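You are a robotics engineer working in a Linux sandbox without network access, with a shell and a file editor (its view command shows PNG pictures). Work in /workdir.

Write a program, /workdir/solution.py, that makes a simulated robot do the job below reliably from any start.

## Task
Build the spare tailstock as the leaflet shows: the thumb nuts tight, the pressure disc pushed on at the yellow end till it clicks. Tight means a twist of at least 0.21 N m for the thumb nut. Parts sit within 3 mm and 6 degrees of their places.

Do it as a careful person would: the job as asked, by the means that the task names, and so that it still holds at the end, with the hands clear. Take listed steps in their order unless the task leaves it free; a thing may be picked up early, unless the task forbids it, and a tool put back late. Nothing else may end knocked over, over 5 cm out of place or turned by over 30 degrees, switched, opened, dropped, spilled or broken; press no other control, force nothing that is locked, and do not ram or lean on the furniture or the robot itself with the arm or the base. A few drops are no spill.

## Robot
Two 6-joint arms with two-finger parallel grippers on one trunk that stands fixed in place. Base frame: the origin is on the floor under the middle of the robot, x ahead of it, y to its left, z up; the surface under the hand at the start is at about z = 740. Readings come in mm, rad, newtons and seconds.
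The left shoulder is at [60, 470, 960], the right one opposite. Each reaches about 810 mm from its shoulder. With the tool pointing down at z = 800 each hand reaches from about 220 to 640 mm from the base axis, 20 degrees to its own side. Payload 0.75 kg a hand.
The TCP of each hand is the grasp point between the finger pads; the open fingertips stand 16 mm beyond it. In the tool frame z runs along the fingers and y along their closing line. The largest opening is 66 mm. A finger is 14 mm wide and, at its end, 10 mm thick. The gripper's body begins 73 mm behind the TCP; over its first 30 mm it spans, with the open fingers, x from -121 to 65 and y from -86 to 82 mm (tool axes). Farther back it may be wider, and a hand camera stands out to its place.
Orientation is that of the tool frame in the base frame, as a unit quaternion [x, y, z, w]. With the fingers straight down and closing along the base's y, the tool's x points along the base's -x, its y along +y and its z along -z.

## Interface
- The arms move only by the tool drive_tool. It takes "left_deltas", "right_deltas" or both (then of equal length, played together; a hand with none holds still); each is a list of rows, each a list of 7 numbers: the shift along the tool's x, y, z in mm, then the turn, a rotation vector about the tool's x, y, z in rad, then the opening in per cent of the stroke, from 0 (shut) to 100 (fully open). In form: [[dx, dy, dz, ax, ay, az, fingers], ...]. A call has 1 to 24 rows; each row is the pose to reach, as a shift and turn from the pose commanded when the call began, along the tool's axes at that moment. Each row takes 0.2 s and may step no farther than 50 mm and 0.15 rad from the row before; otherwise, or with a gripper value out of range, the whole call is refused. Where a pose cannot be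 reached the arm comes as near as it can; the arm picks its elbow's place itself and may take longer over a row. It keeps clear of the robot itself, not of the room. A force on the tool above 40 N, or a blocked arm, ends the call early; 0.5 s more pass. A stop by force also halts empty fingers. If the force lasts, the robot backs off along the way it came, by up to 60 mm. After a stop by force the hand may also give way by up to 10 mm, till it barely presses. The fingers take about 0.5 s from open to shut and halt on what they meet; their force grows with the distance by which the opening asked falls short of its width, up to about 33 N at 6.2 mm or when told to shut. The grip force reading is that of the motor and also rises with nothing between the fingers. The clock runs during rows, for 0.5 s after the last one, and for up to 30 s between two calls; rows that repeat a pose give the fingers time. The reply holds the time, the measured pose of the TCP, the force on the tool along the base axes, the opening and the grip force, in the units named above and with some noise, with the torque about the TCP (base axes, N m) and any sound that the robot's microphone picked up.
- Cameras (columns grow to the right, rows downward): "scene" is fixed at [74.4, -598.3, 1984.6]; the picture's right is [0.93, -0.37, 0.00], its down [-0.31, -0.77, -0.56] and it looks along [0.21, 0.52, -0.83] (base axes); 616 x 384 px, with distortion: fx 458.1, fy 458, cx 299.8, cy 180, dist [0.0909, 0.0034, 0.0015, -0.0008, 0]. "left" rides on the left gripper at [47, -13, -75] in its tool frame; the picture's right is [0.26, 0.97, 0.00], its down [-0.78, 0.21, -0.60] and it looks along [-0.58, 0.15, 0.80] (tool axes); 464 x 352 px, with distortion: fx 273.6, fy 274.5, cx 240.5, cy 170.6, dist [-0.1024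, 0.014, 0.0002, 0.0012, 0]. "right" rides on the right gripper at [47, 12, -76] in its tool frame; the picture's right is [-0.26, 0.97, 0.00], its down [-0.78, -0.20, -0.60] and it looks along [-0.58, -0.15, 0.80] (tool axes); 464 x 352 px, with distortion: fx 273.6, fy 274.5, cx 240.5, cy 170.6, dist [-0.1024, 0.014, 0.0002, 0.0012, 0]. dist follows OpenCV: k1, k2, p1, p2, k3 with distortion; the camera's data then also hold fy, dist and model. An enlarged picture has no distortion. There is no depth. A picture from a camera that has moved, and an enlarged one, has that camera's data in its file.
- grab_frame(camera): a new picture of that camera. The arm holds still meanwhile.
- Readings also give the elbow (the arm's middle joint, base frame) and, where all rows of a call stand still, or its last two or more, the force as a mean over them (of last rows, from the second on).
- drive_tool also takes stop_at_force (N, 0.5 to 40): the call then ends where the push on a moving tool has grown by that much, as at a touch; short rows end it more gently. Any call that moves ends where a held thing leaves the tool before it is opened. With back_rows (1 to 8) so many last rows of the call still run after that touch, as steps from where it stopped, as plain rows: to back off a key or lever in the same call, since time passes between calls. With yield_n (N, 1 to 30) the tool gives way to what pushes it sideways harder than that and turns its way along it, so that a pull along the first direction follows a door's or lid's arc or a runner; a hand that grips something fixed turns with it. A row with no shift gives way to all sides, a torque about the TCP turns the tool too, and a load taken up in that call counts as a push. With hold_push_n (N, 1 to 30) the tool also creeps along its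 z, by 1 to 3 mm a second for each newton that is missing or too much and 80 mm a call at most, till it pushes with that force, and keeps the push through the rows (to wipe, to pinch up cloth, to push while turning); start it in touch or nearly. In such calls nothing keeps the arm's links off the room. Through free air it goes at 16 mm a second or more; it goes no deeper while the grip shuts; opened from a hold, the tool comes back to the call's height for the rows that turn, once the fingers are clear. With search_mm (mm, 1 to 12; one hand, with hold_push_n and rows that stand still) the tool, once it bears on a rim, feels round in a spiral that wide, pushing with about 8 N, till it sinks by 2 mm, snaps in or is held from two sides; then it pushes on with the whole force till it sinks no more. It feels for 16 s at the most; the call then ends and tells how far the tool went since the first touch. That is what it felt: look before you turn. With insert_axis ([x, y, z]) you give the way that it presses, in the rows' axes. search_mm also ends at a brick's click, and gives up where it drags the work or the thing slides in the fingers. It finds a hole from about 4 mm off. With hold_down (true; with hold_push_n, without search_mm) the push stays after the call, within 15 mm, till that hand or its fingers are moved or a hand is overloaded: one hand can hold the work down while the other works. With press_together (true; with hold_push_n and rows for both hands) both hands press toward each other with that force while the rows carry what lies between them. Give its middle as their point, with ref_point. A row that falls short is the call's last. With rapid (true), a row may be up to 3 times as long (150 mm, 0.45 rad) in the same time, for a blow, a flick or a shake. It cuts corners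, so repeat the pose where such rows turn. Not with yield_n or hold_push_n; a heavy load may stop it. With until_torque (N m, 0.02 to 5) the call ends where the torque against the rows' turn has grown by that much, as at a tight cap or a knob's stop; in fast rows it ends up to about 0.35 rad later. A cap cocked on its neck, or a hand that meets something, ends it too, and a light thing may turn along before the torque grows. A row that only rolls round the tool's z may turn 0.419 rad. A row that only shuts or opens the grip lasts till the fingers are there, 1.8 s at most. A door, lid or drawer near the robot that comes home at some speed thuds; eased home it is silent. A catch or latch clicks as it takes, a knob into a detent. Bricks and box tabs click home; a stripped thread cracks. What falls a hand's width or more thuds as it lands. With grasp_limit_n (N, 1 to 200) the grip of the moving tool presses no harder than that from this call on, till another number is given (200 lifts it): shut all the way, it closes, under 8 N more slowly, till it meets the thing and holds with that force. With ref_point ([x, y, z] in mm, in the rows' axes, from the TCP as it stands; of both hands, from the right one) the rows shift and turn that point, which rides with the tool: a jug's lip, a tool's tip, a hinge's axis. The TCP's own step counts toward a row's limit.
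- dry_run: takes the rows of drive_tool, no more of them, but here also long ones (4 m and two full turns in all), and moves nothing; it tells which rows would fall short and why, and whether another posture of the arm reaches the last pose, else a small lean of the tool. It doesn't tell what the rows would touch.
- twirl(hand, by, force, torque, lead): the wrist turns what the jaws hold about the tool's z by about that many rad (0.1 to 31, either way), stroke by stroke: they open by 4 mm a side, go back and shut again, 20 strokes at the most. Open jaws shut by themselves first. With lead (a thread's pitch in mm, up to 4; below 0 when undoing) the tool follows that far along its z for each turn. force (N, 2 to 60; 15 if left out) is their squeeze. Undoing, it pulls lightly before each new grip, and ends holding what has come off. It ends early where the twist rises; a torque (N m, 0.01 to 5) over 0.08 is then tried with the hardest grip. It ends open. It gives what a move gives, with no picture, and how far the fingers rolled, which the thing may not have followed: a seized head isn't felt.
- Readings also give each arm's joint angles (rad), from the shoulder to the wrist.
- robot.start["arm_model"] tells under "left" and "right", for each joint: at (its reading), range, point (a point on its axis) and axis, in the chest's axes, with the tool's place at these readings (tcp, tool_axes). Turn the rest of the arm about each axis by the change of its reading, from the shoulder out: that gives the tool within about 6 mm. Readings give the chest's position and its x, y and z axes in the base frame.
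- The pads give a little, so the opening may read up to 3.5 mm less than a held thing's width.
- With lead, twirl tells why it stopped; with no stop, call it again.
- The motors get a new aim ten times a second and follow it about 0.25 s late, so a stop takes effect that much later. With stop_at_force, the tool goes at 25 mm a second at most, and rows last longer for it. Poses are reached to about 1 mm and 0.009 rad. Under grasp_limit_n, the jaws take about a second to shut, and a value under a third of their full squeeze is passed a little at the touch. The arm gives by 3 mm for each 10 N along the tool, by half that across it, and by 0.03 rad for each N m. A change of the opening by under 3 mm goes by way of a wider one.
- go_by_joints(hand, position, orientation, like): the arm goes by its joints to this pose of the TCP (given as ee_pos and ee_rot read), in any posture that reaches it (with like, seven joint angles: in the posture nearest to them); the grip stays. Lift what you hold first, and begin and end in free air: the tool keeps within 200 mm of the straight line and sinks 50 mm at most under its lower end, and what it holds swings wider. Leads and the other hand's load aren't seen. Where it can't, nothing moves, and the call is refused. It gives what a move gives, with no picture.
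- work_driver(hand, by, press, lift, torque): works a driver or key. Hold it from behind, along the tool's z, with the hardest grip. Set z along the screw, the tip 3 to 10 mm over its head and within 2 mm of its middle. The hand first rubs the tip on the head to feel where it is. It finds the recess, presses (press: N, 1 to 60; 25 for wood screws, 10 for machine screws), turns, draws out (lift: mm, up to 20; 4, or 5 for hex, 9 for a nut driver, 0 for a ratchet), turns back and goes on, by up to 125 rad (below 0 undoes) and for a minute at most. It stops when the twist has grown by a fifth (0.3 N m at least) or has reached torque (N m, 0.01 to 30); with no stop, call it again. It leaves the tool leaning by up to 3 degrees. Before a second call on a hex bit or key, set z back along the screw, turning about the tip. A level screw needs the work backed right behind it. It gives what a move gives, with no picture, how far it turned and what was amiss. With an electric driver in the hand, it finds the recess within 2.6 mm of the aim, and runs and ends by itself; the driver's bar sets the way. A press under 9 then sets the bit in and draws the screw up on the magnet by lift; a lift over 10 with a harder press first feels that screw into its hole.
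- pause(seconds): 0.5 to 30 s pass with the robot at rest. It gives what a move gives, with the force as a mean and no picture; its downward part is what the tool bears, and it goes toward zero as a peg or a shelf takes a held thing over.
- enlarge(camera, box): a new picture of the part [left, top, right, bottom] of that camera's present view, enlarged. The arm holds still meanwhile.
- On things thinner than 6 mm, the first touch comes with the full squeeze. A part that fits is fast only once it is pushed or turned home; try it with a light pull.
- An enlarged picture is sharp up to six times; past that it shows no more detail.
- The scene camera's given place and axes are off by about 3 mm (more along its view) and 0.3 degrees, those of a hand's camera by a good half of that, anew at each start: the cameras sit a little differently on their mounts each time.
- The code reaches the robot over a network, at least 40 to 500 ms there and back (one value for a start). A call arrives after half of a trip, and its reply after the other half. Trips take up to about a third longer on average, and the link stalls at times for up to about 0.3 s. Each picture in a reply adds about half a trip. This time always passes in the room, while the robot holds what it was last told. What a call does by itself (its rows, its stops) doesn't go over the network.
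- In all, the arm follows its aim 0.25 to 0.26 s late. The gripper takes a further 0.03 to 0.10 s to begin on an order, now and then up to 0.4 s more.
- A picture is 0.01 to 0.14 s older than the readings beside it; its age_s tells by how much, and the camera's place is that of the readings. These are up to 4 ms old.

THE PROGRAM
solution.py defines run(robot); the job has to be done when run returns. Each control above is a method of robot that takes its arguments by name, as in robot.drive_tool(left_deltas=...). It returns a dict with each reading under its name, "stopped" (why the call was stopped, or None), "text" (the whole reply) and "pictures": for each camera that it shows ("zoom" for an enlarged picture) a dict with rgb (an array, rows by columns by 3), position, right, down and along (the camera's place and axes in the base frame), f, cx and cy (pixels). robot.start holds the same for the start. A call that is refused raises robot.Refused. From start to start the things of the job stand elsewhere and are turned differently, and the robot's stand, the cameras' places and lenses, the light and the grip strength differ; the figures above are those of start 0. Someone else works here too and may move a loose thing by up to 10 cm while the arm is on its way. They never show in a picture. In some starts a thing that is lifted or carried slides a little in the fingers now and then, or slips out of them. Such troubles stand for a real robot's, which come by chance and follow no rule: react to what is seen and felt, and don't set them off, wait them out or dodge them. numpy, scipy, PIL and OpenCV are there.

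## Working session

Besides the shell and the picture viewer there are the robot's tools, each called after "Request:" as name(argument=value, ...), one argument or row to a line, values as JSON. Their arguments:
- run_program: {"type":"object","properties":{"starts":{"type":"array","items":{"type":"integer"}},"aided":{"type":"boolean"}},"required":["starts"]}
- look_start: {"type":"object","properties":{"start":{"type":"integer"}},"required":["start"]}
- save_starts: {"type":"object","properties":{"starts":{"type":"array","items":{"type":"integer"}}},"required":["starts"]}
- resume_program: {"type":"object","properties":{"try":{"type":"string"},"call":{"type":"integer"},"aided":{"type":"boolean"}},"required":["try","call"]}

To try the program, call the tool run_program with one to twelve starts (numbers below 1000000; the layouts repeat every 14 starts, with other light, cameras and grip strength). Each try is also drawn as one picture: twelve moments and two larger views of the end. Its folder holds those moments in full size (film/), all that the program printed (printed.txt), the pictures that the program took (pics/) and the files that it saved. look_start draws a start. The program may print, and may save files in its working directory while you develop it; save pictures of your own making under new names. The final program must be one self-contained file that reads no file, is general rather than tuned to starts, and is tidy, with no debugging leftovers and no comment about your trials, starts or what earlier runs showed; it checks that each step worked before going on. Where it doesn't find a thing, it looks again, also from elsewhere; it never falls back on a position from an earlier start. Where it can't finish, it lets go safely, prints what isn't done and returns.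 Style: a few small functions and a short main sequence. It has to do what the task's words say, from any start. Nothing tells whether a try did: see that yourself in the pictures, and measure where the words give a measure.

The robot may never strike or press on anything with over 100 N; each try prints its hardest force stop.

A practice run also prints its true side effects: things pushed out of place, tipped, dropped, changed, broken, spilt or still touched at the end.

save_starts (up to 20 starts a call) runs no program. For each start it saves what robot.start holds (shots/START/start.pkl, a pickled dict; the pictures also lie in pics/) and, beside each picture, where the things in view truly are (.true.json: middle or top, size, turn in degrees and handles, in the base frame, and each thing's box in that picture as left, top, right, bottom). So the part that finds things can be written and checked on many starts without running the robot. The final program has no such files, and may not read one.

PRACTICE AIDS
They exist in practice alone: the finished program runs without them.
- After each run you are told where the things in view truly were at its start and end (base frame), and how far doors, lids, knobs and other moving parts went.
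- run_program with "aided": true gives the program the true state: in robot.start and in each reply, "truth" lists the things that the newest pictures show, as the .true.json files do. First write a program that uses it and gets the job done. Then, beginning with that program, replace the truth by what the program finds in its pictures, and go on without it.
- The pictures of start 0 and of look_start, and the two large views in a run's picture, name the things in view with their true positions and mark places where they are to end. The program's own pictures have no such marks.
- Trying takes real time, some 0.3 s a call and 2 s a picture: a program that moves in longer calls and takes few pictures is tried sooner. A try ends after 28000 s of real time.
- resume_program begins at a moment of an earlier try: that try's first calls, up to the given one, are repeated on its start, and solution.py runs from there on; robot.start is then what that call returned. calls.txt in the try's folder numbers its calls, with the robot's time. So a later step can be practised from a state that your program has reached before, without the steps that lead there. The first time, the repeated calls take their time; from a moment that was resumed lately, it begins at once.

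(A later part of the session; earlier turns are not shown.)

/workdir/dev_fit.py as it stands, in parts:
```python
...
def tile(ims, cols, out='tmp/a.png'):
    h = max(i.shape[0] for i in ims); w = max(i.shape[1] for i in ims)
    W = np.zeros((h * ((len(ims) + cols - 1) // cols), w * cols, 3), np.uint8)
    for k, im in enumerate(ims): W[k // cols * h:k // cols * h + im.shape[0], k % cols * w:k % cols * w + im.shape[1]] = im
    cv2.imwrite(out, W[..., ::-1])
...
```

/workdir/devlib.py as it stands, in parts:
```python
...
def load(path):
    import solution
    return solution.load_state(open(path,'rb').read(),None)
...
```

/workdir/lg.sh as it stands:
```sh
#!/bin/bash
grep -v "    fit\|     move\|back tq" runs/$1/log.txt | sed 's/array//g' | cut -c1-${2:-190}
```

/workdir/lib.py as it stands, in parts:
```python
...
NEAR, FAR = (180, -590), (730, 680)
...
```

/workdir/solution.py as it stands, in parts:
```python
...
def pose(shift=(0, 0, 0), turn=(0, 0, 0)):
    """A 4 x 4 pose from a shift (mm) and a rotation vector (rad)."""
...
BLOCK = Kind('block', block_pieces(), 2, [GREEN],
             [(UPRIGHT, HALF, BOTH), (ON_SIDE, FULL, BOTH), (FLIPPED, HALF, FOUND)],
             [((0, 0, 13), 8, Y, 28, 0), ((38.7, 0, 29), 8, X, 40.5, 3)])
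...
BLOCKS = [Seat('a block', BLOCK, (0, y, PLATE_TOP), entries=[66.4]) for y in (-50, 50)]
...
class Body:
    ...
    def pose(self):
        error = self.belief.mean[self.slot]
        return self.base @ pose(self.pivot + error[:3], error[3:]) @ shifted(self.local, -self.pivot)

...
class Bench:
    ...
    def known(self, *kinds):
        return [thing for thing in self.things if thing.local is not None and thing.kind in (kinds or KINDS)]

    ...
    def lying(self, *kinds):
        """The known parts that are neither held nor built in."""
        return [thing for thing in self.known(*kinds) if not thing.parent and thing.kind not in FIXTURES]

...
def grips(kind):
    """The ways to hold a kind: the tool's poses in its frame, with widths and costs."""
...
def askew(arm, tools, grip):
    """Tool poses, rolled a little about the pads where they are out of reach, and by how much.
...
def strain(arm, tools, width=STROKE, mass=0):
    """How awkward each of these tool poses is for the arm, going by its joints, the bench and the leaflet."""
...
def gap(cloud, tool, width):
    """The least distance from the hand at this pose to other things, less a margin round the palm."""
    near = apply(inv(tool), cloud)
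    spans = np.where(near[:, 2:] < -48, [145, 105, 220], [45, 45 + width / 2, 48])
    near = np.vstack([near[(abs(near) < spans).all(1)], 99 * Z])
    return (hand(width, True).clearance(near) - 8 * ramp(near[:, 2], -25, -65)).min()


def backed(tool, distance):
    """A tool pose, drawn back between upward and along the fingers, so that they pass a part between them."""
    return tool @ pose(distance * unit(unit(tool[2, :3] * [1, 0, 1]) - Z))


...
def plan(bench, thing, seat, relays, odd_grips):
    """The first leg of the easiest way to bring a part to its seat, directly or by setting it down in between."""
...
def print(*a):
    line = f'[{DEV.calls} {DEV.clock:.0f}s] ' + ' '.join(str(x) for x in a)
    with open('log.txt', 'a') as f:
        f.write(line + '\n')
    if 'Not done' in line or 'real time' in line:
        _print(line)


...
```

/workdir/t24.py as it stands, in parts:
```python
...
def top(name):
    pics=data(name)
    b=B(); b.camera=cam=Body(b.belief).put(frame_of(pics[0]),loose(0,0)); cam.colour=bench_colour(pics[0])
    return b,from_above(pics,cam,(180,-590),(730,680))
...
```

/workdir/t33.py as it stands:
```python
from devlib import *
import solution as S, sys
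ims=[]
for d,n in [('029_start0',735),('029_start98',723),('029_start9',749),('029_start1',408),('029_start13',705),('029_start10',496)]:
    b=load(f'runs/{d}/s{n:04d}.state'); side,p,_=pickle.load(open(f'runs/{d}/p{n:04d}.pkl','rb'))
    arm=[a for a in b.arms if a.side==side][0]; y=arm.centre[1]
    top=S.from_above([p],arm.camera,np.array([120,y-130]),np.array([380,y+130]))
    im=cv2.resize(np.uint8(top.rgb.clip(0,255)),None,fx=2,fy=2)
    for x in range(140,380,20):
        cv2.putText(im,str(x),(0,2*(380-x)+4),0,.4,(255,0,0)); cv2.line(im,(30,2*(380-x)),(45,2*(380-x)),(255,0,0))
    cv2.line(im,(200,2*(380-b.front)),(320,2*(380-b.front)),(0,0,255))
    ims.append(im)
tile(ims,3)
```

```bash
cd /workdir; ./lg.sh 031_start221 200 | grep -v "roll\|wind" | tail -70; cat runs/031_start221/printed.txt | tail -20
```

```text
[511 1134s] STOPPED drive_tool stopped in row 1 (left hand): the held thing left the tool; the commanded pose is now the measured one
[517 1146s] TEXT drive_tool ['right hand out of reach, approached as far as the arm can: row 2 (row 2: the arm would meet the other arm; short by 23.0 mm and 0.052 rad)']
[518 1146s] REFUSED go_by_joints it found no way there; nothing moved
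[520 1149s] search [397. -93. 740.] [('cap', (([403., -90., 759.]), 1.0))]
[527 1163s] inspect cap left [403. -90. 759.] -> [(([403.7, -90.4, 758.8]), 1.0)]
[527 1163s] take cap left at [404. -90. 759.] tool z [ 0.25 -0.44 -0.87] cost 4.1 legs 1 w 28 relay None
[533 1173s]   taken True width 27.8 of 28
[542 1190s]   sweep 3.5 short [ 0.6 -0.7  5.1]
[547 1200s]   mounted True [ 1.21 -0.79  0.05 -0.05  0.05  0.15] tool [-1.25 -0.75 32.88] q6 -1.40 w 27.8 F [-3.4, 3.1, 1.4] [-0.05, -0.26, -0.15]
[550 1204s]   SEATED leave True [ 1.23 -0.8   0.13  0.35  0.11  0.1 ] tool [-13.21  -1.8   75.83] q6 -1.32 w 36.0 F [1.3, -1.8, -2.6] [-0.09, 0.05, 0.05]
[550 1204s] ===== 9 a thumb nut real 1154 errors [ 0.6  0.4 -0.7 -0.2  2.4  0.5] [-0.2  0.1 -0.3  0.8  0.8 -1.9]
[552 1217s] inspect nut left [ 297. -145.  763.] -> [(([ 295.9, -145.5,  762.5]), 1.0)]
[552 1217s] take nut left at [ 296. -146.  763.] tool z [ 0.12 -0.49 -0.87] cost 5.0 legs 2 w 27.2 relay [330. 320. 740.]
[557 1234s]   taken True width 27.3 of 27.2
[567 1257s] inspect nut left [330. 320. 754.] -> [(([330.6, 320.3, 753.5]), 1.0)]
[567 1257s] take nut left at [331. 320. 754.] tool z [ 0.  0. -1.] cost 2.1 legs 1 w 27.2 relay None
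[572 1268s]   taken True width 27.3 of 27.2
[585 1290s]   mounted True [-0.25  0.18  7.75  0.06 -0.08  0.23] tool [ 1.19  0.87 37.76] q6 -1.20 w 26.7 F [-2.7, 1.3, 2.4] [-0.14, -0.31, -0.03]
[682 1425s]   SEATED tighten True [ 0.02  0.14  0.77 -0.11 -0.24  0.23] tool [ 1.8   0.72 80.6 ] q6 1.46 w 35.2 F [2.8, -1.6, -1.5] [0.02, 0.13, -0.01]
[682 1425s] ===== 10 a thumb nut real 1423 errors [ 0.5  0.4 -0.7 -0.2  2.4  0.4] [-0.2  0.1 -0.3  0.8  0.8 -2. ]
[687 1450s] inspect nut right [ 465. -105.  754.] -> [(([ 466.1, -105.5,  753.5]), 1.0)]
[689 1461s] inspect nut right [ 398. -219.  753.] -> [(([ 398.4, -219.6,  753.5]), 1.0)]
[689 1461s] take nut right at [ 398. -220.  753.] tool z [-0.02  0.17 -0.98] cost 5.8 legs 2 w 27.2 relay [300.  60. 740.]
[694 1478s]   taken True width 26.2 of 27.2
[706 1511s] inspect nut left [300.  61. 754.] -> [(([298.8,  62. , 753.5]), 1.0)]
[706 1511s] take nut left at [299.  62. 753.] tool z [ 0. -0. -1.] cost 2.1 legs 1 w 27.2 relay None
[711 1523s]   taken True width 26.2 of 27.2
[722 1541s]   mounted True [ 0.32 -0.14  7.91 -0.05 -0.06  0.08] tool [-1.69 -1.31 39.95] q6 -1.32 w 26.2 F [2.2, -0.9, 5.7] [0.0, 0.1, -0.02]
[795 1654s]   SEATED tighten True [-0.47 -0.08  0.99  0.05  0.4   0.01] tool [-1.41  0.95 77.76] q6 1.60 w 34.7 F [-7.6, 6.1, -2.8] [-0.12, -0.24, 0.01]
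[795 1654s] ===== 11 a thumb nut real 1645 errors [ 0.5  0.3 -0.6 -0.2  2.3  0.4] [-0.2  0.  -0.3  0.8  0.8 -2. ]
[800 1680s] inspect nut right [ 342. -188.  763.] -> [(([ 342. , -188.2,  762.5]), 1.0)]
[802 1692s] inspect nut right [ 466. -106.  753.] -> [(([ 465.1, -105.1,  753.5]), 1.0)]
[802 1692s] take nut right at [ 465. -105.  754.] tool z [-0. -0. -1.] cost 7.3 legs 2 w 27.2 relay [390. -60. 740.]
[807 1707s]   taken True width 26.5 of 27.2
[819 1740s] inspect nut left [391. -60. 754.] -> [(([390.4, -59.7, 753.5]), 1.0)]
[819 1740s] take nut left at [390. -60. 754.] tool z [ 0.09 -0.15 -0.98] cost 5.3 legs 1 w 27.2 relay None
[824 1750s]   taken True width 26.2 of 27.2
[835 1766s]   mounted True [ 0.18 -0.06  7.66 -0.74 -0.97 -0.12] tool [ 2.88 -1.49 45.94] q6 -0.30 w 26.2 F [-12.9, 13.6, -3.3] [-0.19, -0.38, -0.05]
[836 1769s] STOPPED drive_tool stopped in row 8 (left hand): the held thing left the tool; the commanded pose is now the measured one
[839 1773s]   SEATED tighten False [ 0.18 -0.06  7.66 -0.74 -0.97 -0.12] tool [-21.67 -11.98  99.04] q6 1.94 w 34.9 F [2.9, -3.7, -0.3] [0.17, 0.25, -0.01]
[842 1781s] inspect nut left [482.  52. 833.] -> [(([482.7,  52.1, 833.4]), 1.0)]
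[842 1781s] take nut left at [483.  52. 833.] tool z [ 0.11 -0.16 -0.98] cost 4.4 legs 1 w 27.2 relay None
[847 1791s]   taken True width 27.0 of 27.2
[849 1794s] STOPPED drive_tool stopped in row 3 (left hand): the held thing left the tool; the commanded pose is now the measured one
[849 1794s] SLIPPED nut from [477.  59. 859.] at [482.  55. 905.] w 0.2 rows 8
[851 1797s] TEXT grab_frame ['taken']
[851 1797s]   truth []
[854 1800s] search [482.  55. 740.] [('nut', (([522.,  25., 754.]), 1.0))]
[858 1837s] inspect nut right [ 342. -188.  763.] -> [(([ 341.9, -188.1,  762.5]), 1.0)]
[858 1837s] take nut right at [ 342. -188.  763.] tool z [ 0. -0. -1.] cost 7.3 legs 2 w 27.2 relay [390. -60. 740.]
[863 1869s]   taken True width 26.5 of 27.2
[875 1924s] inspect nut left [391. -59. 754.] -> [(([390.7, -58.3, 753.5]), 1.0)]
[875 1924s] take nut left at [391. -58. 754.] tool z [ 0.08 -0.16 -0.98] cost 5.3 legs 1 w 27.2 relay None
[880 1938s]   taken True width 26.6 of 27.2
[882 1943s] STOPPED drive_tool stopped in row 12 (left hand): the held thing left the tool; the commanded pose is now the measured one
[882 1943s] SLIPPED nut from [390. -56. 806.] at [ 453.   60. 1008.] w 0.1 rows 12
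[883 1945s] TEXT pause ['heard: thud']
[884 1945s] TEXT grab_frame ['taken']
[884 1945s]   truth []
[887 1949s] search [453.  60. 740.] [('nut', (([549.,  24., 752.]), 0.3))]
[890 1986s] inspect nut left [522.  25. 754.] -> []
[947 2141s] survey pla[437 100] spi[595 150] nut[314 -95] dis[584  33]S nut[236 -86] missing ['nut']
[947 2141s] search [522.  25. 754.] [('nut', (([236., -86., 754.]), 1.0)), ('nut', None)]
[950 2152s] inspect nut left [236. -86. 754.] -> []
[998 2269s] survey pla[437 100] spi[595 151] nut[314 -95] dis[584  33]S missing ['nut', 'nut']
[998 2269s] search [236. -86. 754.] [('nut', None), ('nut', None)]
[1044 2381s] survey pla[437 100] spi[595 151] nut[314 -95] dis[584  34]S missing ['nut', 'nut']
[1044 2381s] search [236. -86. 754.] [('nut', None), ('nut', None)]
[1044 2381s] Stopped: found no part for it that can be picked up. Not done: a thumb nut, a thumb nut, the pressure disc
[1045 2381s] real time 2550
[1044 2381s] Stopped: found no part for it that can be picked up. Not done: a thumb nut, a thumb nut, the pressure disc
[1045 2381s] real time 2550
```

```bash
cd /workdir; for s in 4 6 8; do echo == $s; ./lg.sh 031_start$s 200 | grep -v "roll\|wind" | tail -32; done
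```

```text
== 4
[36 89s] TEXT drive_tool ["left hand out of reach, approached as far as the arm can: row 22 (row 22: the arm would meet the robot's body; short by 24.0 mm and 0.017 rad)"]
[38 90s] TEXT drive_tool ["left hand out of reach, approached as far as the arm can: row 1 (row 1: the arm would meet the robot's body; short by 13.0 mm and 0.017 rad)"]
[39 91s] TEXT drive_tool ["left hand out of reach, approached as far as the arm can: row 1 (row 1: the arm would meet the robot's body; short by 10.0 mm and 0.017 rad)"]
[41 93s] TEXT drive_tool ["left hand out of reach, approached as far as the arm can: row 1 (row 1: the arm would meet the robot's body; short by 5.0 mm and 0.0 rad)"]
[45 103s] inspect cap left [319. 251. 794.] -> [(([332. , 280.1, 754. ]), 0.0)]
[47 113s] inspect cap left [332. 280. 754.] -> [(([332.2, 279.8, 754. ]), 0.0)]
[47 113s] EXP now 0.0 13.7
[47 113s] take cap left at [332. 280. 754.] tool z [ 0. -0. -1.] cost 16.3 legs 3 w 13.7 relay [ 469. -134.  749.]
[52 125s]   taken True width 13.7 of 13.7
[64 156s] inspect cap right [ 481. -140.  763.] -> [(([ 463.1, -128.9,  758.7]), 1.0)]
[66 162s] inspect cap right [ 463. -129.  759.] -> [(([ 463.7, -129.1,  758.7]), 1.0)]
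[66 162s] EXP now 1.0 28
[68 168s] inspect cap right [ 464. -129.  759.] -> [(([ 463.9, -128.8,  758.7]), 1.0)]
[68 168s] take cap right at [ 464. -129.  759.] tool z [ 0.18  0.29 -0.94] cost 4.8 legs 2 w 28 relay [430.  40. 740.]
[74 178s]   taken True width 27.6 of 28
[75 180s] EXP tip 1.5872424503155833
[89 225s] inspect cap left [ 463. -127.  794.] -> [(([ 473.2, -145.7,  754. ]), 0.0)]
[94 248s] inspect cap right [ 473. -146.  754.] -> [(([ 473. , -144.8,  754. ]), -0.0)]
[94 248s] EXP now -0.0 13.7
[94 248s] take cap right at [ 473. -145.  754.] tool z [ 0.  0. -1.] cost 11.9 legs 3 w 13.7 relay [ 410. -323.  749.]
[99 260s]   taken True width 13.5 of 13.7
[113 303s] inspect cap right [ 414. -311.  763.] -> [(([ 412.6, -330. ,  758.7]), 1.0)]
[117 316s] inspect cap right [ 413. -330.  759.] -> [(([ 412. , -327.9,  758.7]), 1.0)]
[117 316s] EXP now 1.0 28
[119 321s] inspect cap right [ 412. -328.  759.] -> [(([ 412.5, -328. ,  758.7]), 1.0)]
[119 321s] take cap right at [ 412. -328.  759.] tool z [-0.42 -0.   -0.91] cost 4.7 legs 2 w 28 relay [430.  40. 740.]
[124 329s]   taken True width 27.8 of 28
[125 331s] EXP tip 1.9192676206113675
[133 347s] inspect cap right [ 412. -328.  794.] -> [(([ 417.5, -337.8,  758.7]), 1.0)]
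[135 354s] inspect cap right [ 418. -338.  759.] -> [(([ 417.7, -336.2,  758.7]), 1.0)]
[135 354s] EXP now 1.0 28
[139 365s] real time 330
== 6
[14 16s] survey pla[390 155] spi[565 157] nut[ 302 -164] blo[293 352] blo[333 553] cap[ 437 -157] cap[376  15] she[ 586 -185]F she[424 353] she[408 -90]F she[292 464] dis[552  40]S spi[570 201]S nut[2
[32 86s] inspect cap left [376.  15. 759.] -> [(([384.4,   8. , 758.7]), 1.0)]
[32 86s] take cap left at [384.   8. 759.] tool z [ 0.09  0.01 -1.  ] cost 2.1 legs 1 w 28 relay None
[38 97s]   taken True width 27.7 of 28
[39 99s] EXP tip 1.4786599864908083
[51 136s] inspect cap right [381.   7. 794.] -> [(([377.1,  -5.3, 758.7]), 1.0)]
[56 154s] inspect cap left [377.  -5. 759.] -> [(([376.7,  -5.3, 758.7]), 1.0)]
[56 154s] EXP now 1.0 28
[58 158s] inspect cap left [377.  -5. 759.] -> [(([376.9,  -5.2, 758.7]), 1.0)]
[58 158s] take cap left at [377.  -5. 759.] tool z [ 0.17  0.02 -0.98] cost 2.1 legs 1 w 28 relay None
[63 167s]   taken True width 27.9 of 28
[64 169s] EXP tip 1.4957692396831095
[76 206s] inspect cap right [375.  -4. 794.] -> [(([372.1, -20.7, 758.7]), 1.0)]
[81 223s] inspect cap left [372. -21. 759.] -> [(([439.8, -21.1, 758.7]), 1.0)]
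[83 228s] inspect cap left [440. -21. 759.] -> [(([439.8, -21.2, 758.7]), 1.0)]
[83 228s] EXP now 1.0 28
[85 233s] inspect cap left [440. -21. 759.] -> [(([439.9, -21.1, 758.7]), 1.0)]
[85 233s] take cap left at [440. -21. 759.] tool z [ 0.42 -0.07 -0.91] cost 2.7 legs 1 w 28 relay None
[91 244s]   taken True width 27.8 of 28
[92 246s] EXP tip 1.9091503059671475
[101 264s] inspect cap left [438. -22. 794.] -> [(([448.2, -19.3, 758.7]), 1.0)]
[103 271s] inspect cap left [448. -19. 759.] -> [(([448.3, -20. , 758.7]), 1.0)]
[103 271s] EXP now 1.0 28
[107 283s] real time 252
== 8
[14 16s] survey pla[397 150] spi[579 236] nut[ 306 -128] blo[307 298] blo[370 439] cap[535 -53] cap[305  33] she[470 463] she[497 296] she[ 393 -165]F she[ 491 -192]S dis[577 118]S spi[580 280]S nut[2
[32 80s] inspect cap left [305.  33. 759.] -> [(([299.5,  30.5, 758.7]), 1.0)]
[32 80s] take cap left at [299.  30. 759.] tool z [ 0.09 -0.01 -1.  ] cost 2.3 legs 1 w 28 relay None
[37 89s]   taken True width 27.8 of 28
[38 91s] EXP tip 1.4787569065866162
[40 98s] TEXT drive_tool ["left hand out of reach, approached as far as the arm can: row 5 (row 5: the arm would meet the robot's body; short by 13.0 mm and 0.0 rad)"]
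[42 99s] TEXT drive_tool ["left hand out of reach, approached as far as the arm can: row 1 (row 1: the arm would meet the robot's body; short by 19.0 mm and 0.017 rad)"]
[43 100s] TEXT drive_tool ["left hand out of reach, approached as far as the arm can: row 1 (row 1: the arm would meet the robot's body; short by 14.0 mm and 0.017 rad)"]
[52 130s] inspect cap right [296.  31. 794.] -> []
[57 146s] search [296.  31. 794.] [('cap', (([318.,  -0., 754.]), -0.0))]
[62 170s] inspect cap right [318.  -0. 754.] -> []
[112 282s] survey pla[394 147] spi[579 231] nut[ 301 -131] blo[305 295] blo[369 436] she[469 460] she[495 292] she[ 388 -169]F she[ 497 -200]S dis[574 113]S spi[579 275]S nut[225 -38] nut[ 233 -144] n
[112 282s] search [318.  -0. 754.] [('cap', None)]
[163 399s] survey pla[394 146] spi[579 230] nut[ 301 -131] blo[305 295] blo[369 436] she[470 459] she[496 291] she[ 387 -170]F she[ 497 -200]S dis[574 112]S spi[579 275]S nut[225 -38] nut[ 233 -144] n
[163 399s] search [318.  -0. 754.] [('cap', None)]
[164 399s] real time 331
```

```bash
cd /workdir; ls runs/031_start224 | tr '\n' ' '; python3 ov.py 031_start224 65 69; cat devlib.py ov.py
```

```text
c0028.state c0063.state c0113_end.state calls.txt end.png end_scene.png film film.png log.txt moves.pkl o0016.jpg o0018.jpg o0020.jpg o0024.jpg o0026.jpg o0028.jpg o0030.jpg o0032.jpg o0042.jpg o0044.jpg o0046.jpg o0052.jpg o0055.jpg o0060.jpg o0063.jpg o0066.jpg o0068.jpg o0070.jpg o0072.jpg o0074.jpg o0076.jpg o0078.jpg o0080.jpg o0082.jpg o0084.jpg o0086.jpg o0088.jpg o0092.jpg o0094.jpg o0096.jpg o0098.jpg o0100.jpg o0102.jpg p0016.pkl p0018.pkl p0020.pkl p0024.pkl p0026.pkl p0028.pkl p0030.pkl p0032.pkl p0042.pkl p0044.pkl p0046.pkl p0052.pkl p0055.pkl p0060.pkl p0063.pkl p0066.pkl p0068.pkl p0070.pkl p0072.pkl p0074.pkl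 p0076.pkl p0078.pkl p0080.pkl p0082.pkl p0084.pkl p0086.pkl p0088.pkl p0092.pkl p0094.pkl p0096.pkl p0098.pkl p0100.pkl p0102.pkl pics printed.txt s0016.state s0018.state s0020.state s0024.state s0026.state s0028.state s0030.state s0032.state s0042.state s0044.state s0046.state s0052.state s0055.state s0060.state s0063.state s0066.state s0068.state s0070.state s0072.state s0074.state s0076.state s0078.state s0080.state s0082.state s0084.state s0086.state s0088.state s0092.state s0094.state s0096.state s0098.state s0100.state s0102.state slip39.png solution.py from lib import *
import pickle,glob,time,json
np.set_printoptions(precision=2,suppress=True,linewidth=170)
def draw(view,solids,scale=1,colour=(255,0,0),img=None):
    im=cv2.resize(np.uint8(view.rgb.clip(0,255)),None,fx=scale,fy=scale,interpolation=cv2.INTER_CUBIC) if img is None else img
    for i,(s,T) in enumerate(solids):
        try: e=view.edges(s,T,solids[:i]+solids[i+1:],T[:3,3],step=3)
        except Exception as ex: continue
        for p in e.pixel:
            u,v=((p+.5)*scale).astype(int)
            im[v:v+1+(scale>1.9),u:u+1+(scale>1.9)]=colour
    return im
def tile(ims,cols,name='tmp/a.png'):
    h=max(i.shape[0] for i in ims); w=max(i.shape[1] for i in ims)
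    out=np.zeros((h*((len(ims)+cols-1)//cols),w*cols,3),np.uint8)
    for k,i in enumerate(ims): out[k//cols*h:k//cols*h+i.shape[0],k%cols*w:k%cols*w+i.shape[1]]=i
    cv2.imwrite(name,out[...,::-1])
def load(path):
    import solution
    return solution.load_state(open(path,'rb').read(),None)
def pic(path):
    d=json.load(open(path[:-4]+'.json')); d['rgb']=cv2.imread(path)[...,::-1].copy(); return d
import sys,cv2,numpy as np,glob
d='runs/'+sys.argv[1]
ims=[]
for n in sys.argv[2:]:
    n=str(min((int(f[-8:-4]) for f in glob.glob(d+'/o*.jpg')),key=lambda k:abs(k-int(n))))
    im=cv2.imread(f'{d}/o{int(n):04d}.jpg'); cv2.putText(im,n,(5,20),0,.7,(0,255,255),2); ims.append(im)
cols=2 if len(ims)<=4 else 3
if len(ims)>4: ims=[cv2.resize(i,None,fx=.75,fy=.75,interpolation=cv2.INTER_AREA) for i in ims]
h=max(i.shape[0] for i in ims); w=max(i.shape[1] for i in ims)
out=np.zeros((h*((len(ims)+cols-1)//cols),w*min(cols,len(ims)),3),np.uint8)
for k,i in enumerate(ims): out[k//cols*h:k//cols*h+i.shape[0],k%cols*w:k%cols*w+i.shape[1]]=i
cv2.imwrite('tmp/a.png',out)
```

View /workdir/tmp/a.png

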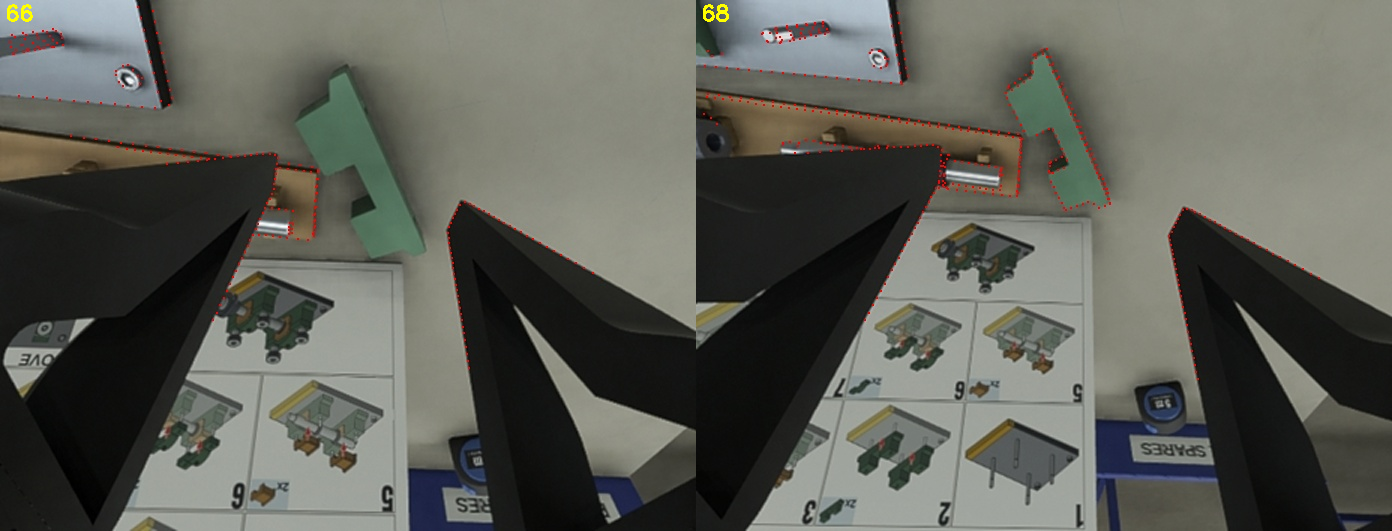

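```bash
cd /workdir; cat t29.py; cat > t34.py <<'E'
import sys
from devlib import *
import solution as S
b=load('runs/031_start224/s0068.state')
b2=load('runs/031_start224/s0070.state')
for t in b2.known(S.BLOCK): print(t.centre,t.pose[:3,:3],t.parent)
t=b2.lying(S.BLOCK)[0]
cloud=b2.cloud(but=t)
for arm in b2.arms:
  for g in S.grips(S.BLOCK):
    tools,rolls=S.askew(arm,t.pose@S.BLOCK.symmetries@g.pose,g)
    c=S.strain(arm,tools,g.width+10,.3)
    for k in range(2):
        if c[k]<1000: print(arm.side,g.width,tools[k][:3,2],tools[k][:3,3].round(),round(c[k],1),[round(float(S.gap(cloud,S.backed(tools[k],o),g.width+10)),1) for o in (0,20,40,60)])
for r,o in ((0,0),(1,0),(1,1)):
    m=S.plan(b2,t,S.BLOCKS[1],r,o); print(m.cost,m.legs)
E
export OMP_NUM_THREADS=1 OPENBLAS_NUM_THREADS=1; python3 t34.py
```

```text
from devlib import *
import sys,lib
rng=np.random.default_rng(int(sys.argv[3]) if len(sys.argv)>3 else 0)
kind=globals()[sys.argv[1]]
seat={SHELL:UPPER_SHELLS[1],NUT:NUTS[1],BLOCK:BLOCKS[1],CAP:CAPS[1],DISC:END,SPINDLE:SHAFT}[kind]
import solution as S
kind=getattr(S,sys.argv[1]); seat=S.SEATS[SEATS.index(seat)]
for run in eval(sys.argv[2]):
    states=sorted(glob.glob(f'runs/026_start{run}/c*.state'))
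    b=load(states[min(S.SEATS.index(seat),len(states)-1)]); b.decoys=[]; b.mishaps=[]
    th=b.lying(kind)[0]; at=th.centre*[1,1,0]
    for o in b.lying(kind)[1:]: o.parent=b.camera; o.local=inv(b.camera.pose)@o.local; o.pivot=apply(o.local,kind.centre); b.belief.mean[o.slot]=0
    for li,(lie,span) in enumerate(kind.lies):
        T0=pose(at,Z*rng.uniform(0,FULL))@lie
        th.put(T0,flat(1,.01)); out=[]; t0=time.time()
        for leg in range(5):
            p=S.best_move(b,seat)
            T0=p.thing.pose@p.pick
            goal=(b.plate.pose@seat.pose if p.relay is None else p.relay)@p.end
            T1=goal@p.start@p.grip.pose
            out.append('%s%.1f/%d w%d(%d,%d)%s'%(p.arm.side[0],p.cost-2*p.legs,p.legs,p.grip.width,np.degrees(np.arccos(-T0[2,2].clip(-1,1))),np.degrees(np.arccos(-T1[2,2].clip(-1,1))),'' if p.relay is None else '>%d,%d'%(p.relay[0,3]-b.front,p.relay[1,3])))
            if p.cost>NEVER or p.relay is None: break
            th.put(goal,flat(1,.01))
        print(run,at[:2].round(),'lie',li,' '.join(out),round(time.time()-t0),'s',flush=True)
[556.91 381.66 754.  ] [[-0.87  0.    0.5 ]
 [-0.5  -0.   -0.87]
 [-0.   -1.    0.  ]] None
[439.32  99.75 776.08] [[ 1.    0.01  0.  ]
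 [-0.01  1.   -0.  ]
 [-0.    0.    1.  ]] <solution.Body object at 0x7f04a1376620>
left 40.5 [-0.13  0.22 -0.97] [595. 392. 762.] 2.7 [12.6, 21.0, 30.0, 83.4]
1003.0019494434722 1
1003.0019494434722 1
15.882609047618482 2
```

```bash
cd /workdir; ls runs | sed 's/_start/ /' | awk '{a[$1]=a[$1]" "$2} END {for (k in a) print k, a[k]}' | sort | tail -14; grep -c "left the tool" runs/*/log.txt | grep -v ":0"; grep -h SLIPPED runs/*/log.txt | cut -c1-150
```

```text
017  12 26 40
018  0 2 4 7
019  7
020  2 7
021  0 4
022  0 1
023  0 13 2
024  0 12 2 3 6 9
025  100 101 102 103 104 105 106 107 108 109 98 99
026  1 10 11 13 3 4 5 6 7 8 9 98
028  6
029  0 1 10 13 3 6 9 98
030  1 13 210 212 213 214 215 217 218 221 222 9
031  210 215 221 222 224 4 6 8
runs/023_start2/log.txt:1
runs/024_start2/log.txt:1
runs/024_start9/log.txt:1
runs/026_start1/log.txt:1
runs/026_start9/log.txt:3
runs/031_start210/log.txt:4
runs/031_start221/log.txt:6
runs/031_start224/log.txt:1
[153 303s] SLIPPED shell from [ 511. -185.  790.] at [ 491. -131.  906.] w 0.3 rows 11
[106 288s] SLIPPED shell from [346. 137. 759.] at [347. 137. 791.] w 0.0 rows 6
[499 1308s] SLIPPED nut from [341. 151. 801.] at [367. 109. 920.] w 0.0 rows 14
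[535 1418s] SLIPPED nut from [338. 150. 771.] at [339. 149. 803.] w 0.0 rows 6
[85 255s] SLIPPED block from [503. 446. 760.] at [508. 446. 794.] w 0.0 rows 6
[141 369s] SLIPPED shell from [347. 346. 790.] at [371. 319. 893.] w 0.1 rows 34
[385 943s] SLIPPED cap from [422. -36. 809.] at [418. 118. 988.] w 0.1 rows 15
[492 1275s] SLIPPED nut from [380. 311. 771.] at [382. 310. 801.] w 0.0 rows 6
[761 1784s] SLIPPED nut from [494. -55. 802.] at [429. -22. 817.] w 0.0 rows 11
[58 130s] SLIPPED block from [492. 419. 762.] at [494. 420. 797.] w 0.3 rows 6
[218 464s] SLIPPED shell from [ 406. -281.  761.] at [ 406. -279.  792.] w 0.1 rows 6
[338 744s] SLIPPED shell from [ 404. -276.  790.] at [ 407. -255.  894.] w 0.3 rows 32
[508 1130s] SLIPPED cap from [397. -92. 773.] at [397. -93. 808.] w 0.2 rows 6
[849 1794s] SLIPPED nut from [477.  59. 859.] at [482.  55. 905.] w 0.2 rows 8
[882 1943s] SLIPPED nut from [390. -56. 806.] at [ 453.   60. 1008.] w 0.1 rows 12
[37 90s] SLIPPED block from [503. 374. 793.] at [508. 325. 901.] w 0.0 rows 25
```

```bash
cd /workdir; python3 ov.py 031_start221 854 887 890 892
```

```text
(no output)
```

View /workdir/tmp/a.png

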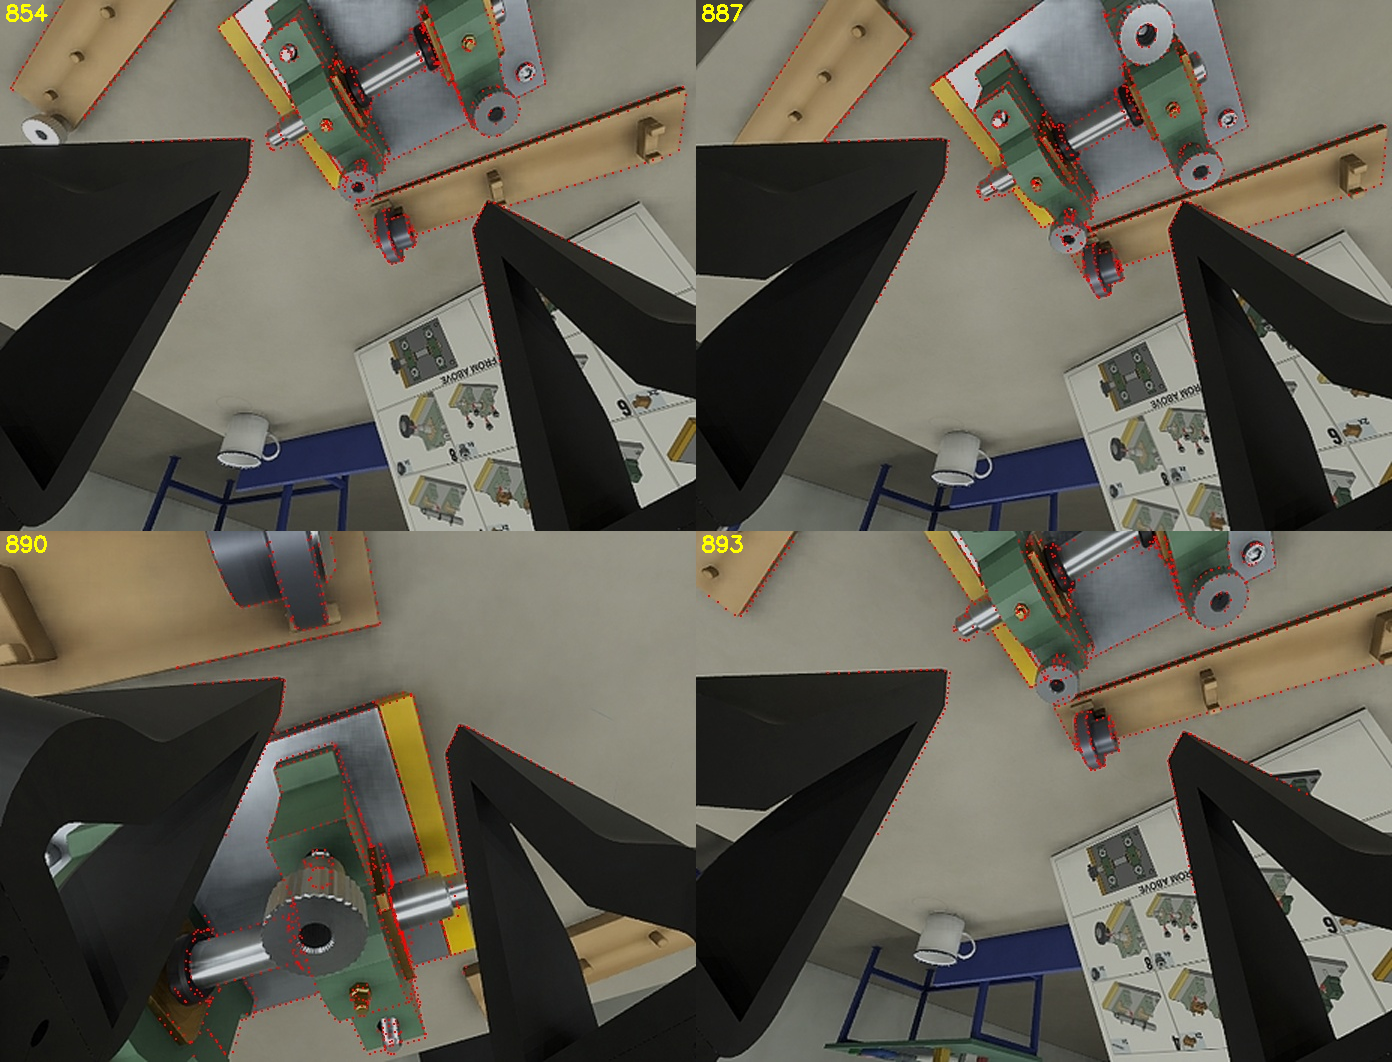

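```bash
cd /workdir; grep survey runs/031_start210/log.txt | head -1;  grep survey runs/031_start224/log.txt | head -1; grep "search" runs/031_start210/log.txt | head -3 | cut -c1-200; grep -n "move [lr]" runs/031_start210/log.txt | awk -F'[][]' '{print $2}' | sed -n '/^92[4-9]\|^9[3-8]/p' | tr '\n' ';'; ls runs/031_start210/o09[2-8]*.jpg | tr '\n' ' '; cat t32.py t33.py
```

```text
[13 16s] survey pla[433 137] spi[571 185] nut[ 341 -129] blo[493 360] cap[600 -81] cap[ 479 -257] she[ 476 -117]F she[ 450 -196]F dis[566  69]S spi[574 228]S nut[ 306 -328] nut[486 -59] missing ['block', 'shell', 'shell', 'nut', 'nut']
[13 14s] survey pla[445 149] spi[584 197] nut[ 352 -119] blo[506 374] blo[311 208] cap[611 -72] cap[ 489 -249] she[350 350] she[ 462 -187]F she[ 487 -108]F she[384 581] dis[578  80]S spi[587 241]S nut[ 316 -319] nut[498 -50] nut[ 335 -143] nut[260 -12]S missing []
[75 231s] search [420.  50. 740.] [('block', (array([306., 206., 761.]), 1.0)), ('shell', (array([345., 346., 750.]), 1.0)), ('shell', (array([384., 578., 750.]), 1.0)), ('nut', (array([ 327., -146., 
[89 263s] search [508. 446. 740.] [('block', (array([506., 445., 761.]), 1.0))]
[146 378s] search [371. 319. 740.] [('shell', (array([351., 292., 750.]), 1.0))]
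94 277s;95 278s;97 282s;925 2189s;927 2193s;929 2200s;931 2208s;934 2218s;936 2225s;939 2232s;941 2242s;944 2252s;945 2256s;947 2262s;949 2269s;952 2277s;953 2282s;955 2288s;957 2296s;960 2306s;961 2309s;963 2312s;965 2319s;968 2327s;969 2329s;971 2333s;973 2340s;975 2342s;977 2349s;986 2359s;988 2362s;runs/031_start210/o0924.jpg runs/031_start210/o0926.jpg runs/031_start210/o0928.jpg runs/031_start210/o0932.jpg runs/031_start210/o0937.jpg runs/031_start210/o0942.jpg runs/031_start210/o0946.jpg runs/031_start210/o0950.jpg runs/031_start210/o0954.jpg runs/031_start210/o0958.jpg runs/031_start210/o0987.jpg runs/031_start210/o0989.jpg cat: t32.py: No such file or directory
cat: t33.py: No such file or directory
```

View /workdir/runs/031_start210/end_scene.png

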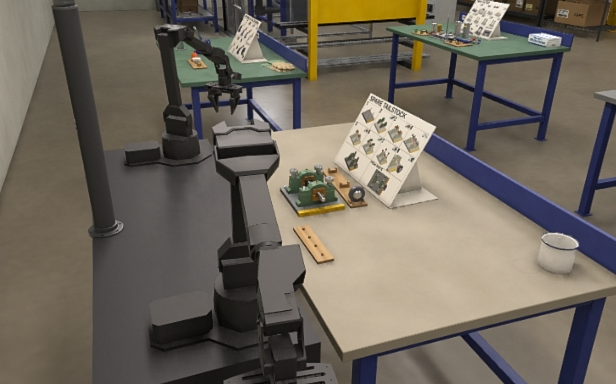

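```bash
cd /workdir; python3 ov.py 031_start210 926 928 932 937 942 946; grep "search" runs/031_start210/log.txt | head -1
```

```text
[75 231s] search [420.  50. 740.] [('block', (array([306., 206., 761.]), 1.0)), ('shell', (array([345., 346., 750.]), 1.0)), ('shell', (array([384., 578., 750.]), 1.0)), ('nut', (array([ 327., -146.,  763.]), 1.0)), ('nut', (array([589., 250., 763.]), 0.0))]
```

View /workdir/tmp/a.png

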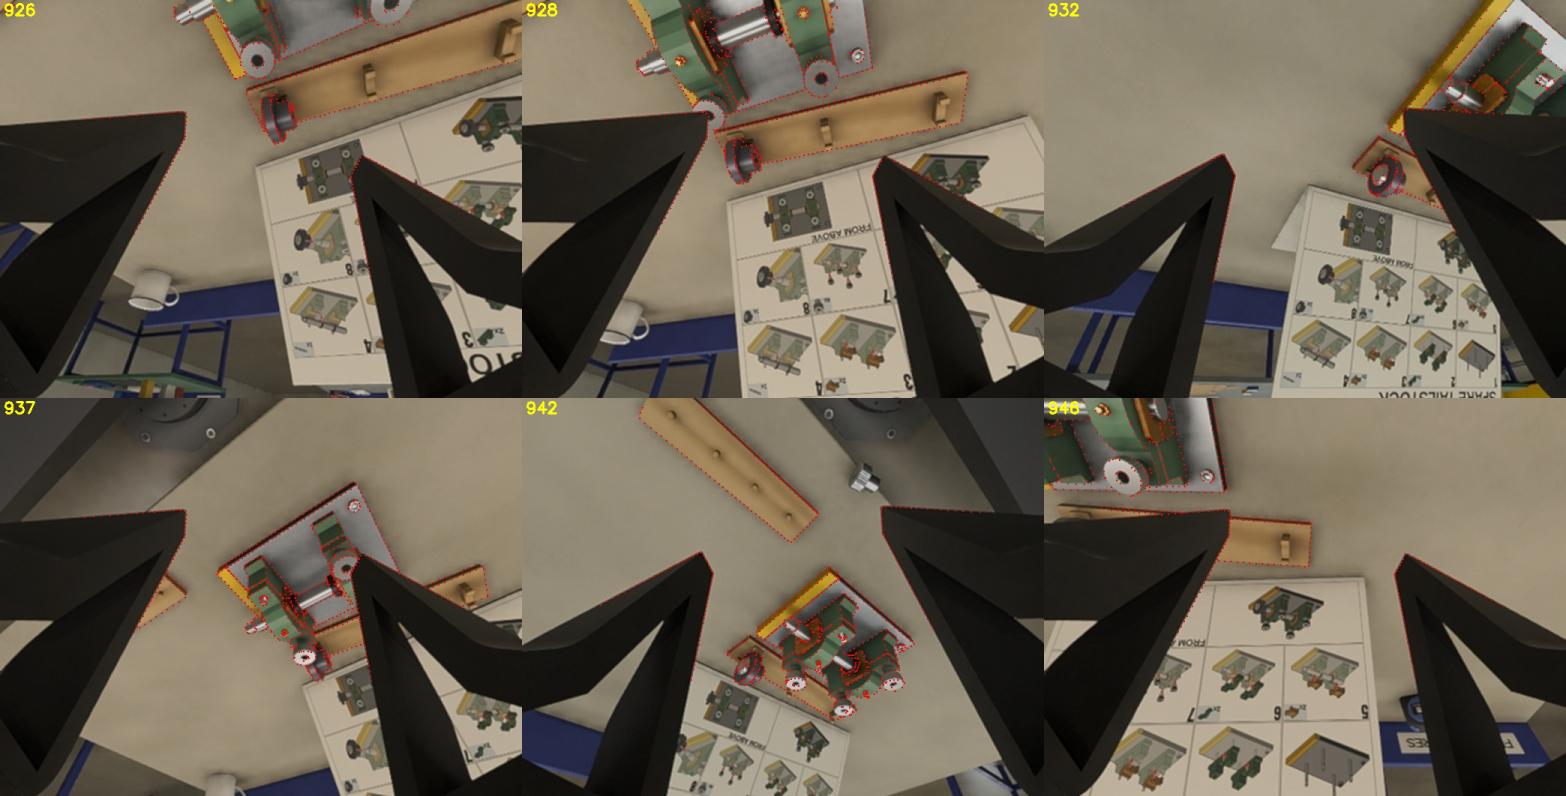

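```bash
cd /workdir; export OMP_NUM_THREADS=1 OPENBLAS_NUM_THREADS=1; cat > t35.py <<'E'
import sys
from devlib import *
import solution as S
for d in sorted(glob.glob('runs/031_*'))+sorted(glob.glob('runs/026_*')):
    st=sorted(glob.glob(d+'/c*.state'))
    try: print(d,[getattr(load(s),'front',None) for s in (st[0],st[-1])], load(st[0]).camera.pose[:3,3].round())
    except Exception as e: print(d,'ERR',e)
E
python3 t35.py; cat t24.py; ls shots | tr '\n' ' '
```

```text
runs/031_start210 [300, 295] [ -138. -1373.  1569.]
runs/031_start215 [207, 207] [-173.  775. 1959.]
runs/031_start221 [249, 249] [ 170. -895. 2317.]
runs/031_start222 [253, 253] [ -41. -583. 1902.]
runs/031_start224 [257, 257] [ 200. -422. 1703.]
runs/031_start4 [250, 250] [ -11. -539. 1764.]
runs/031_start6 [202, 202] [ 263.  908. 1461.]
runs/031_start8 [208, 208] [ -74.    0. 2116.]
runs/026_start1 [250, 250] [ 180.  868. 1519.]
runs/026_start10 [198, 198] [ 149.  776. 1538.]
runs/026_start11 [257, 257] [ 190. -995. 2250.]
runs/026_start13 [219, 219] [ -414. -1000.  2130.]
runs/026_start3 [255, 255] [-537.  821. 2142.]
runs/026_start4 [250, 250] [ -11. -539. 1764.]
runs/026_start5 [210, 210] [ -92.  918. 1892.]
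runs/026_start6 [202, 202] [ 263.  908. 1461.]
runs/026_start7 [258, 258] [   8. -675. 1928.]
runs/026_start8 [208, 208] [ -74.    0. 2116.]
runs/026_start9 [259, 259] [ 115.  181. 1802.]
runs/026_start98 [243, 243] [ 205. -798. 1092.]
from devlib import *
import sys,lib
class B(Bench):
    def __init__(s):
        s.belief=Belief(); s.things=[Body(s.belief,k) for k in KINDS for _ in range(k.count)]; s.arms=[]; s.decoys=[]; s.plate=s.things[0]
def data(name):
    d=glob.glob(f'runs/{name}')[0]
    import os
    if os.path.exists(d+'/survey.pkl'): return pickle.load(open(d+'/survey.pkl','rb'))[0]
    if os.path.exists(d+'/log.pkl'): return pickle.load(open(d+'/log.pkl','rb'))[1:]
    return [pic(p) for p in sorted(glob.glob(d+'/pics/*zoom.png'))[:8]]
def top(name):
    pics=data(name)
    b=B(); b.camera=cam=Body(b.belief).put(frame_of(pics[0]),loose(0,0)); cam.colour=bench_colour(pics[0])
    return b,from_above(pics,cam,(180,-590),(730,680))
if __name__=='__main__':
  for name in sys.argv[1:]:
    b,v=top(name); t=time.time(); b.front=front_edge(v) if hasattr(lib,'front_edge') else 0
    for k in KINDS: find(b,v,k)
    i=int(name.split('start')[1])
    print(name,i%14,'front',b.front,'missing',[t.kind.name for t in b.things if t.local is None],round(time.time()-t,1))
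    print('   ',' '.join('%s%s:%.2f%s'%(t.kind.name[:3],t.centre[:2].round().astype(int),b.fit(v,t,enough=2,search=False).share,{1:'',-1:'F',0:'S'}[round(t.pose[2,2])]) for t in b.known()).replace('[ ','[').replace('  ',' '))
    cv2.imwrite(f'tmp/top{i}.png',np.uint8(draw(v,b.solids()))[...,::-1])
    pickle.dump((b.front,[(t.kind.name,t.pose) for t in b.known()]),open(f'tmp/found{i}.pkl','wb'))
0 1 10 11 12 13 2 3 4 5 6 7 8 9 
```

```bash
cd /workdir; export OMP_NUM_THREADS=1 OPENBLAS_NUM_THREADS=1; for d in runs/0[23]*; do echo -n "$(basename $d):$(ls $d/pics 2>/dev/null | grep -c zoom.png) "; done; echo; cat > t33.py <<'E'
from t24 import *
names=sys.argv[1:]
ims=[]
for n in names:
    b,v=top(n); i=int(n.split('start')[1])
    L=v.light[-150:]
    f=[NEAR[0]+120-int(np.r_[np.percentile(v.light[-120:],p,axis=1)<-0.2,True].argmax()) for p in (50,75,85,92)]
    print(n,i%14,f)
    im=np.uint8(v.rgb[-140:].clip(0,255)).copy(); cv2.putText(im,n,(5,20),0,.6,(255,0,0),2); ims.append(im)
tile(ims,1)
E
python3 t33.py 031_start210 031_start215 031_start221 031_start222 031_start224 031_start4 031_start6 031_start8
```

```text
020_start2:0 020_start7:0 021_start0:0 021_start4:0 022_start0:0 022_start1:0 023_start0:0 023_start13:0 023_start2:0 024_start0:0 024_start12:0 024_start2:0 024_start3:0 024_start6:0 024_start9:0 025_start100:0 025_start101:0 025_start102:0 025_start103:0 025_start104:0 025_start105:0 025_start106:0 025_start107:0 025_start108:0 025_start109:0 025_start98:0 025_start99:0 026_start1:0 026_start10:0 026_start11:0 026_start13:0 026_start3:0 026_start4:0 026_start5:0 026_start6:0 026_start7:0 026_start8:0 026_start9:0 026_start98:0 028_start6:0 029_start0:0 029_start1:0 029_start10:0 029_start13:0 029_start3:0 029_start6:0 029_start9:0 029_start98:0 030_start1:0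 030_start13:0 030_start210:0 030_start212:0 030_start213:0 030_start214:0 030_start215:0 030_start217:0 030_start218:0 030_start221:0 030_start222:0 030_start9:0 031_start210:219 031_start215:142 031_start221:230 031_start222:144 031_start224:50 031_start4:38 031_start6:31 031_start8:63 
031_start210 0 [300, 255, 248, 248]
031_start215 5 [207, 206, 206, 206]
031_start221 11 [249, 249, 249, 248]
031_start222 12 [253, 252, 180, 180]
031_start224 0 [257, 257, 256, 180]
031_start4 4 [250, 249, 180, 180]
031_start6 6 [202, 201, 200, 200]
031_start8 8 [208, 207, 207, 206]
```

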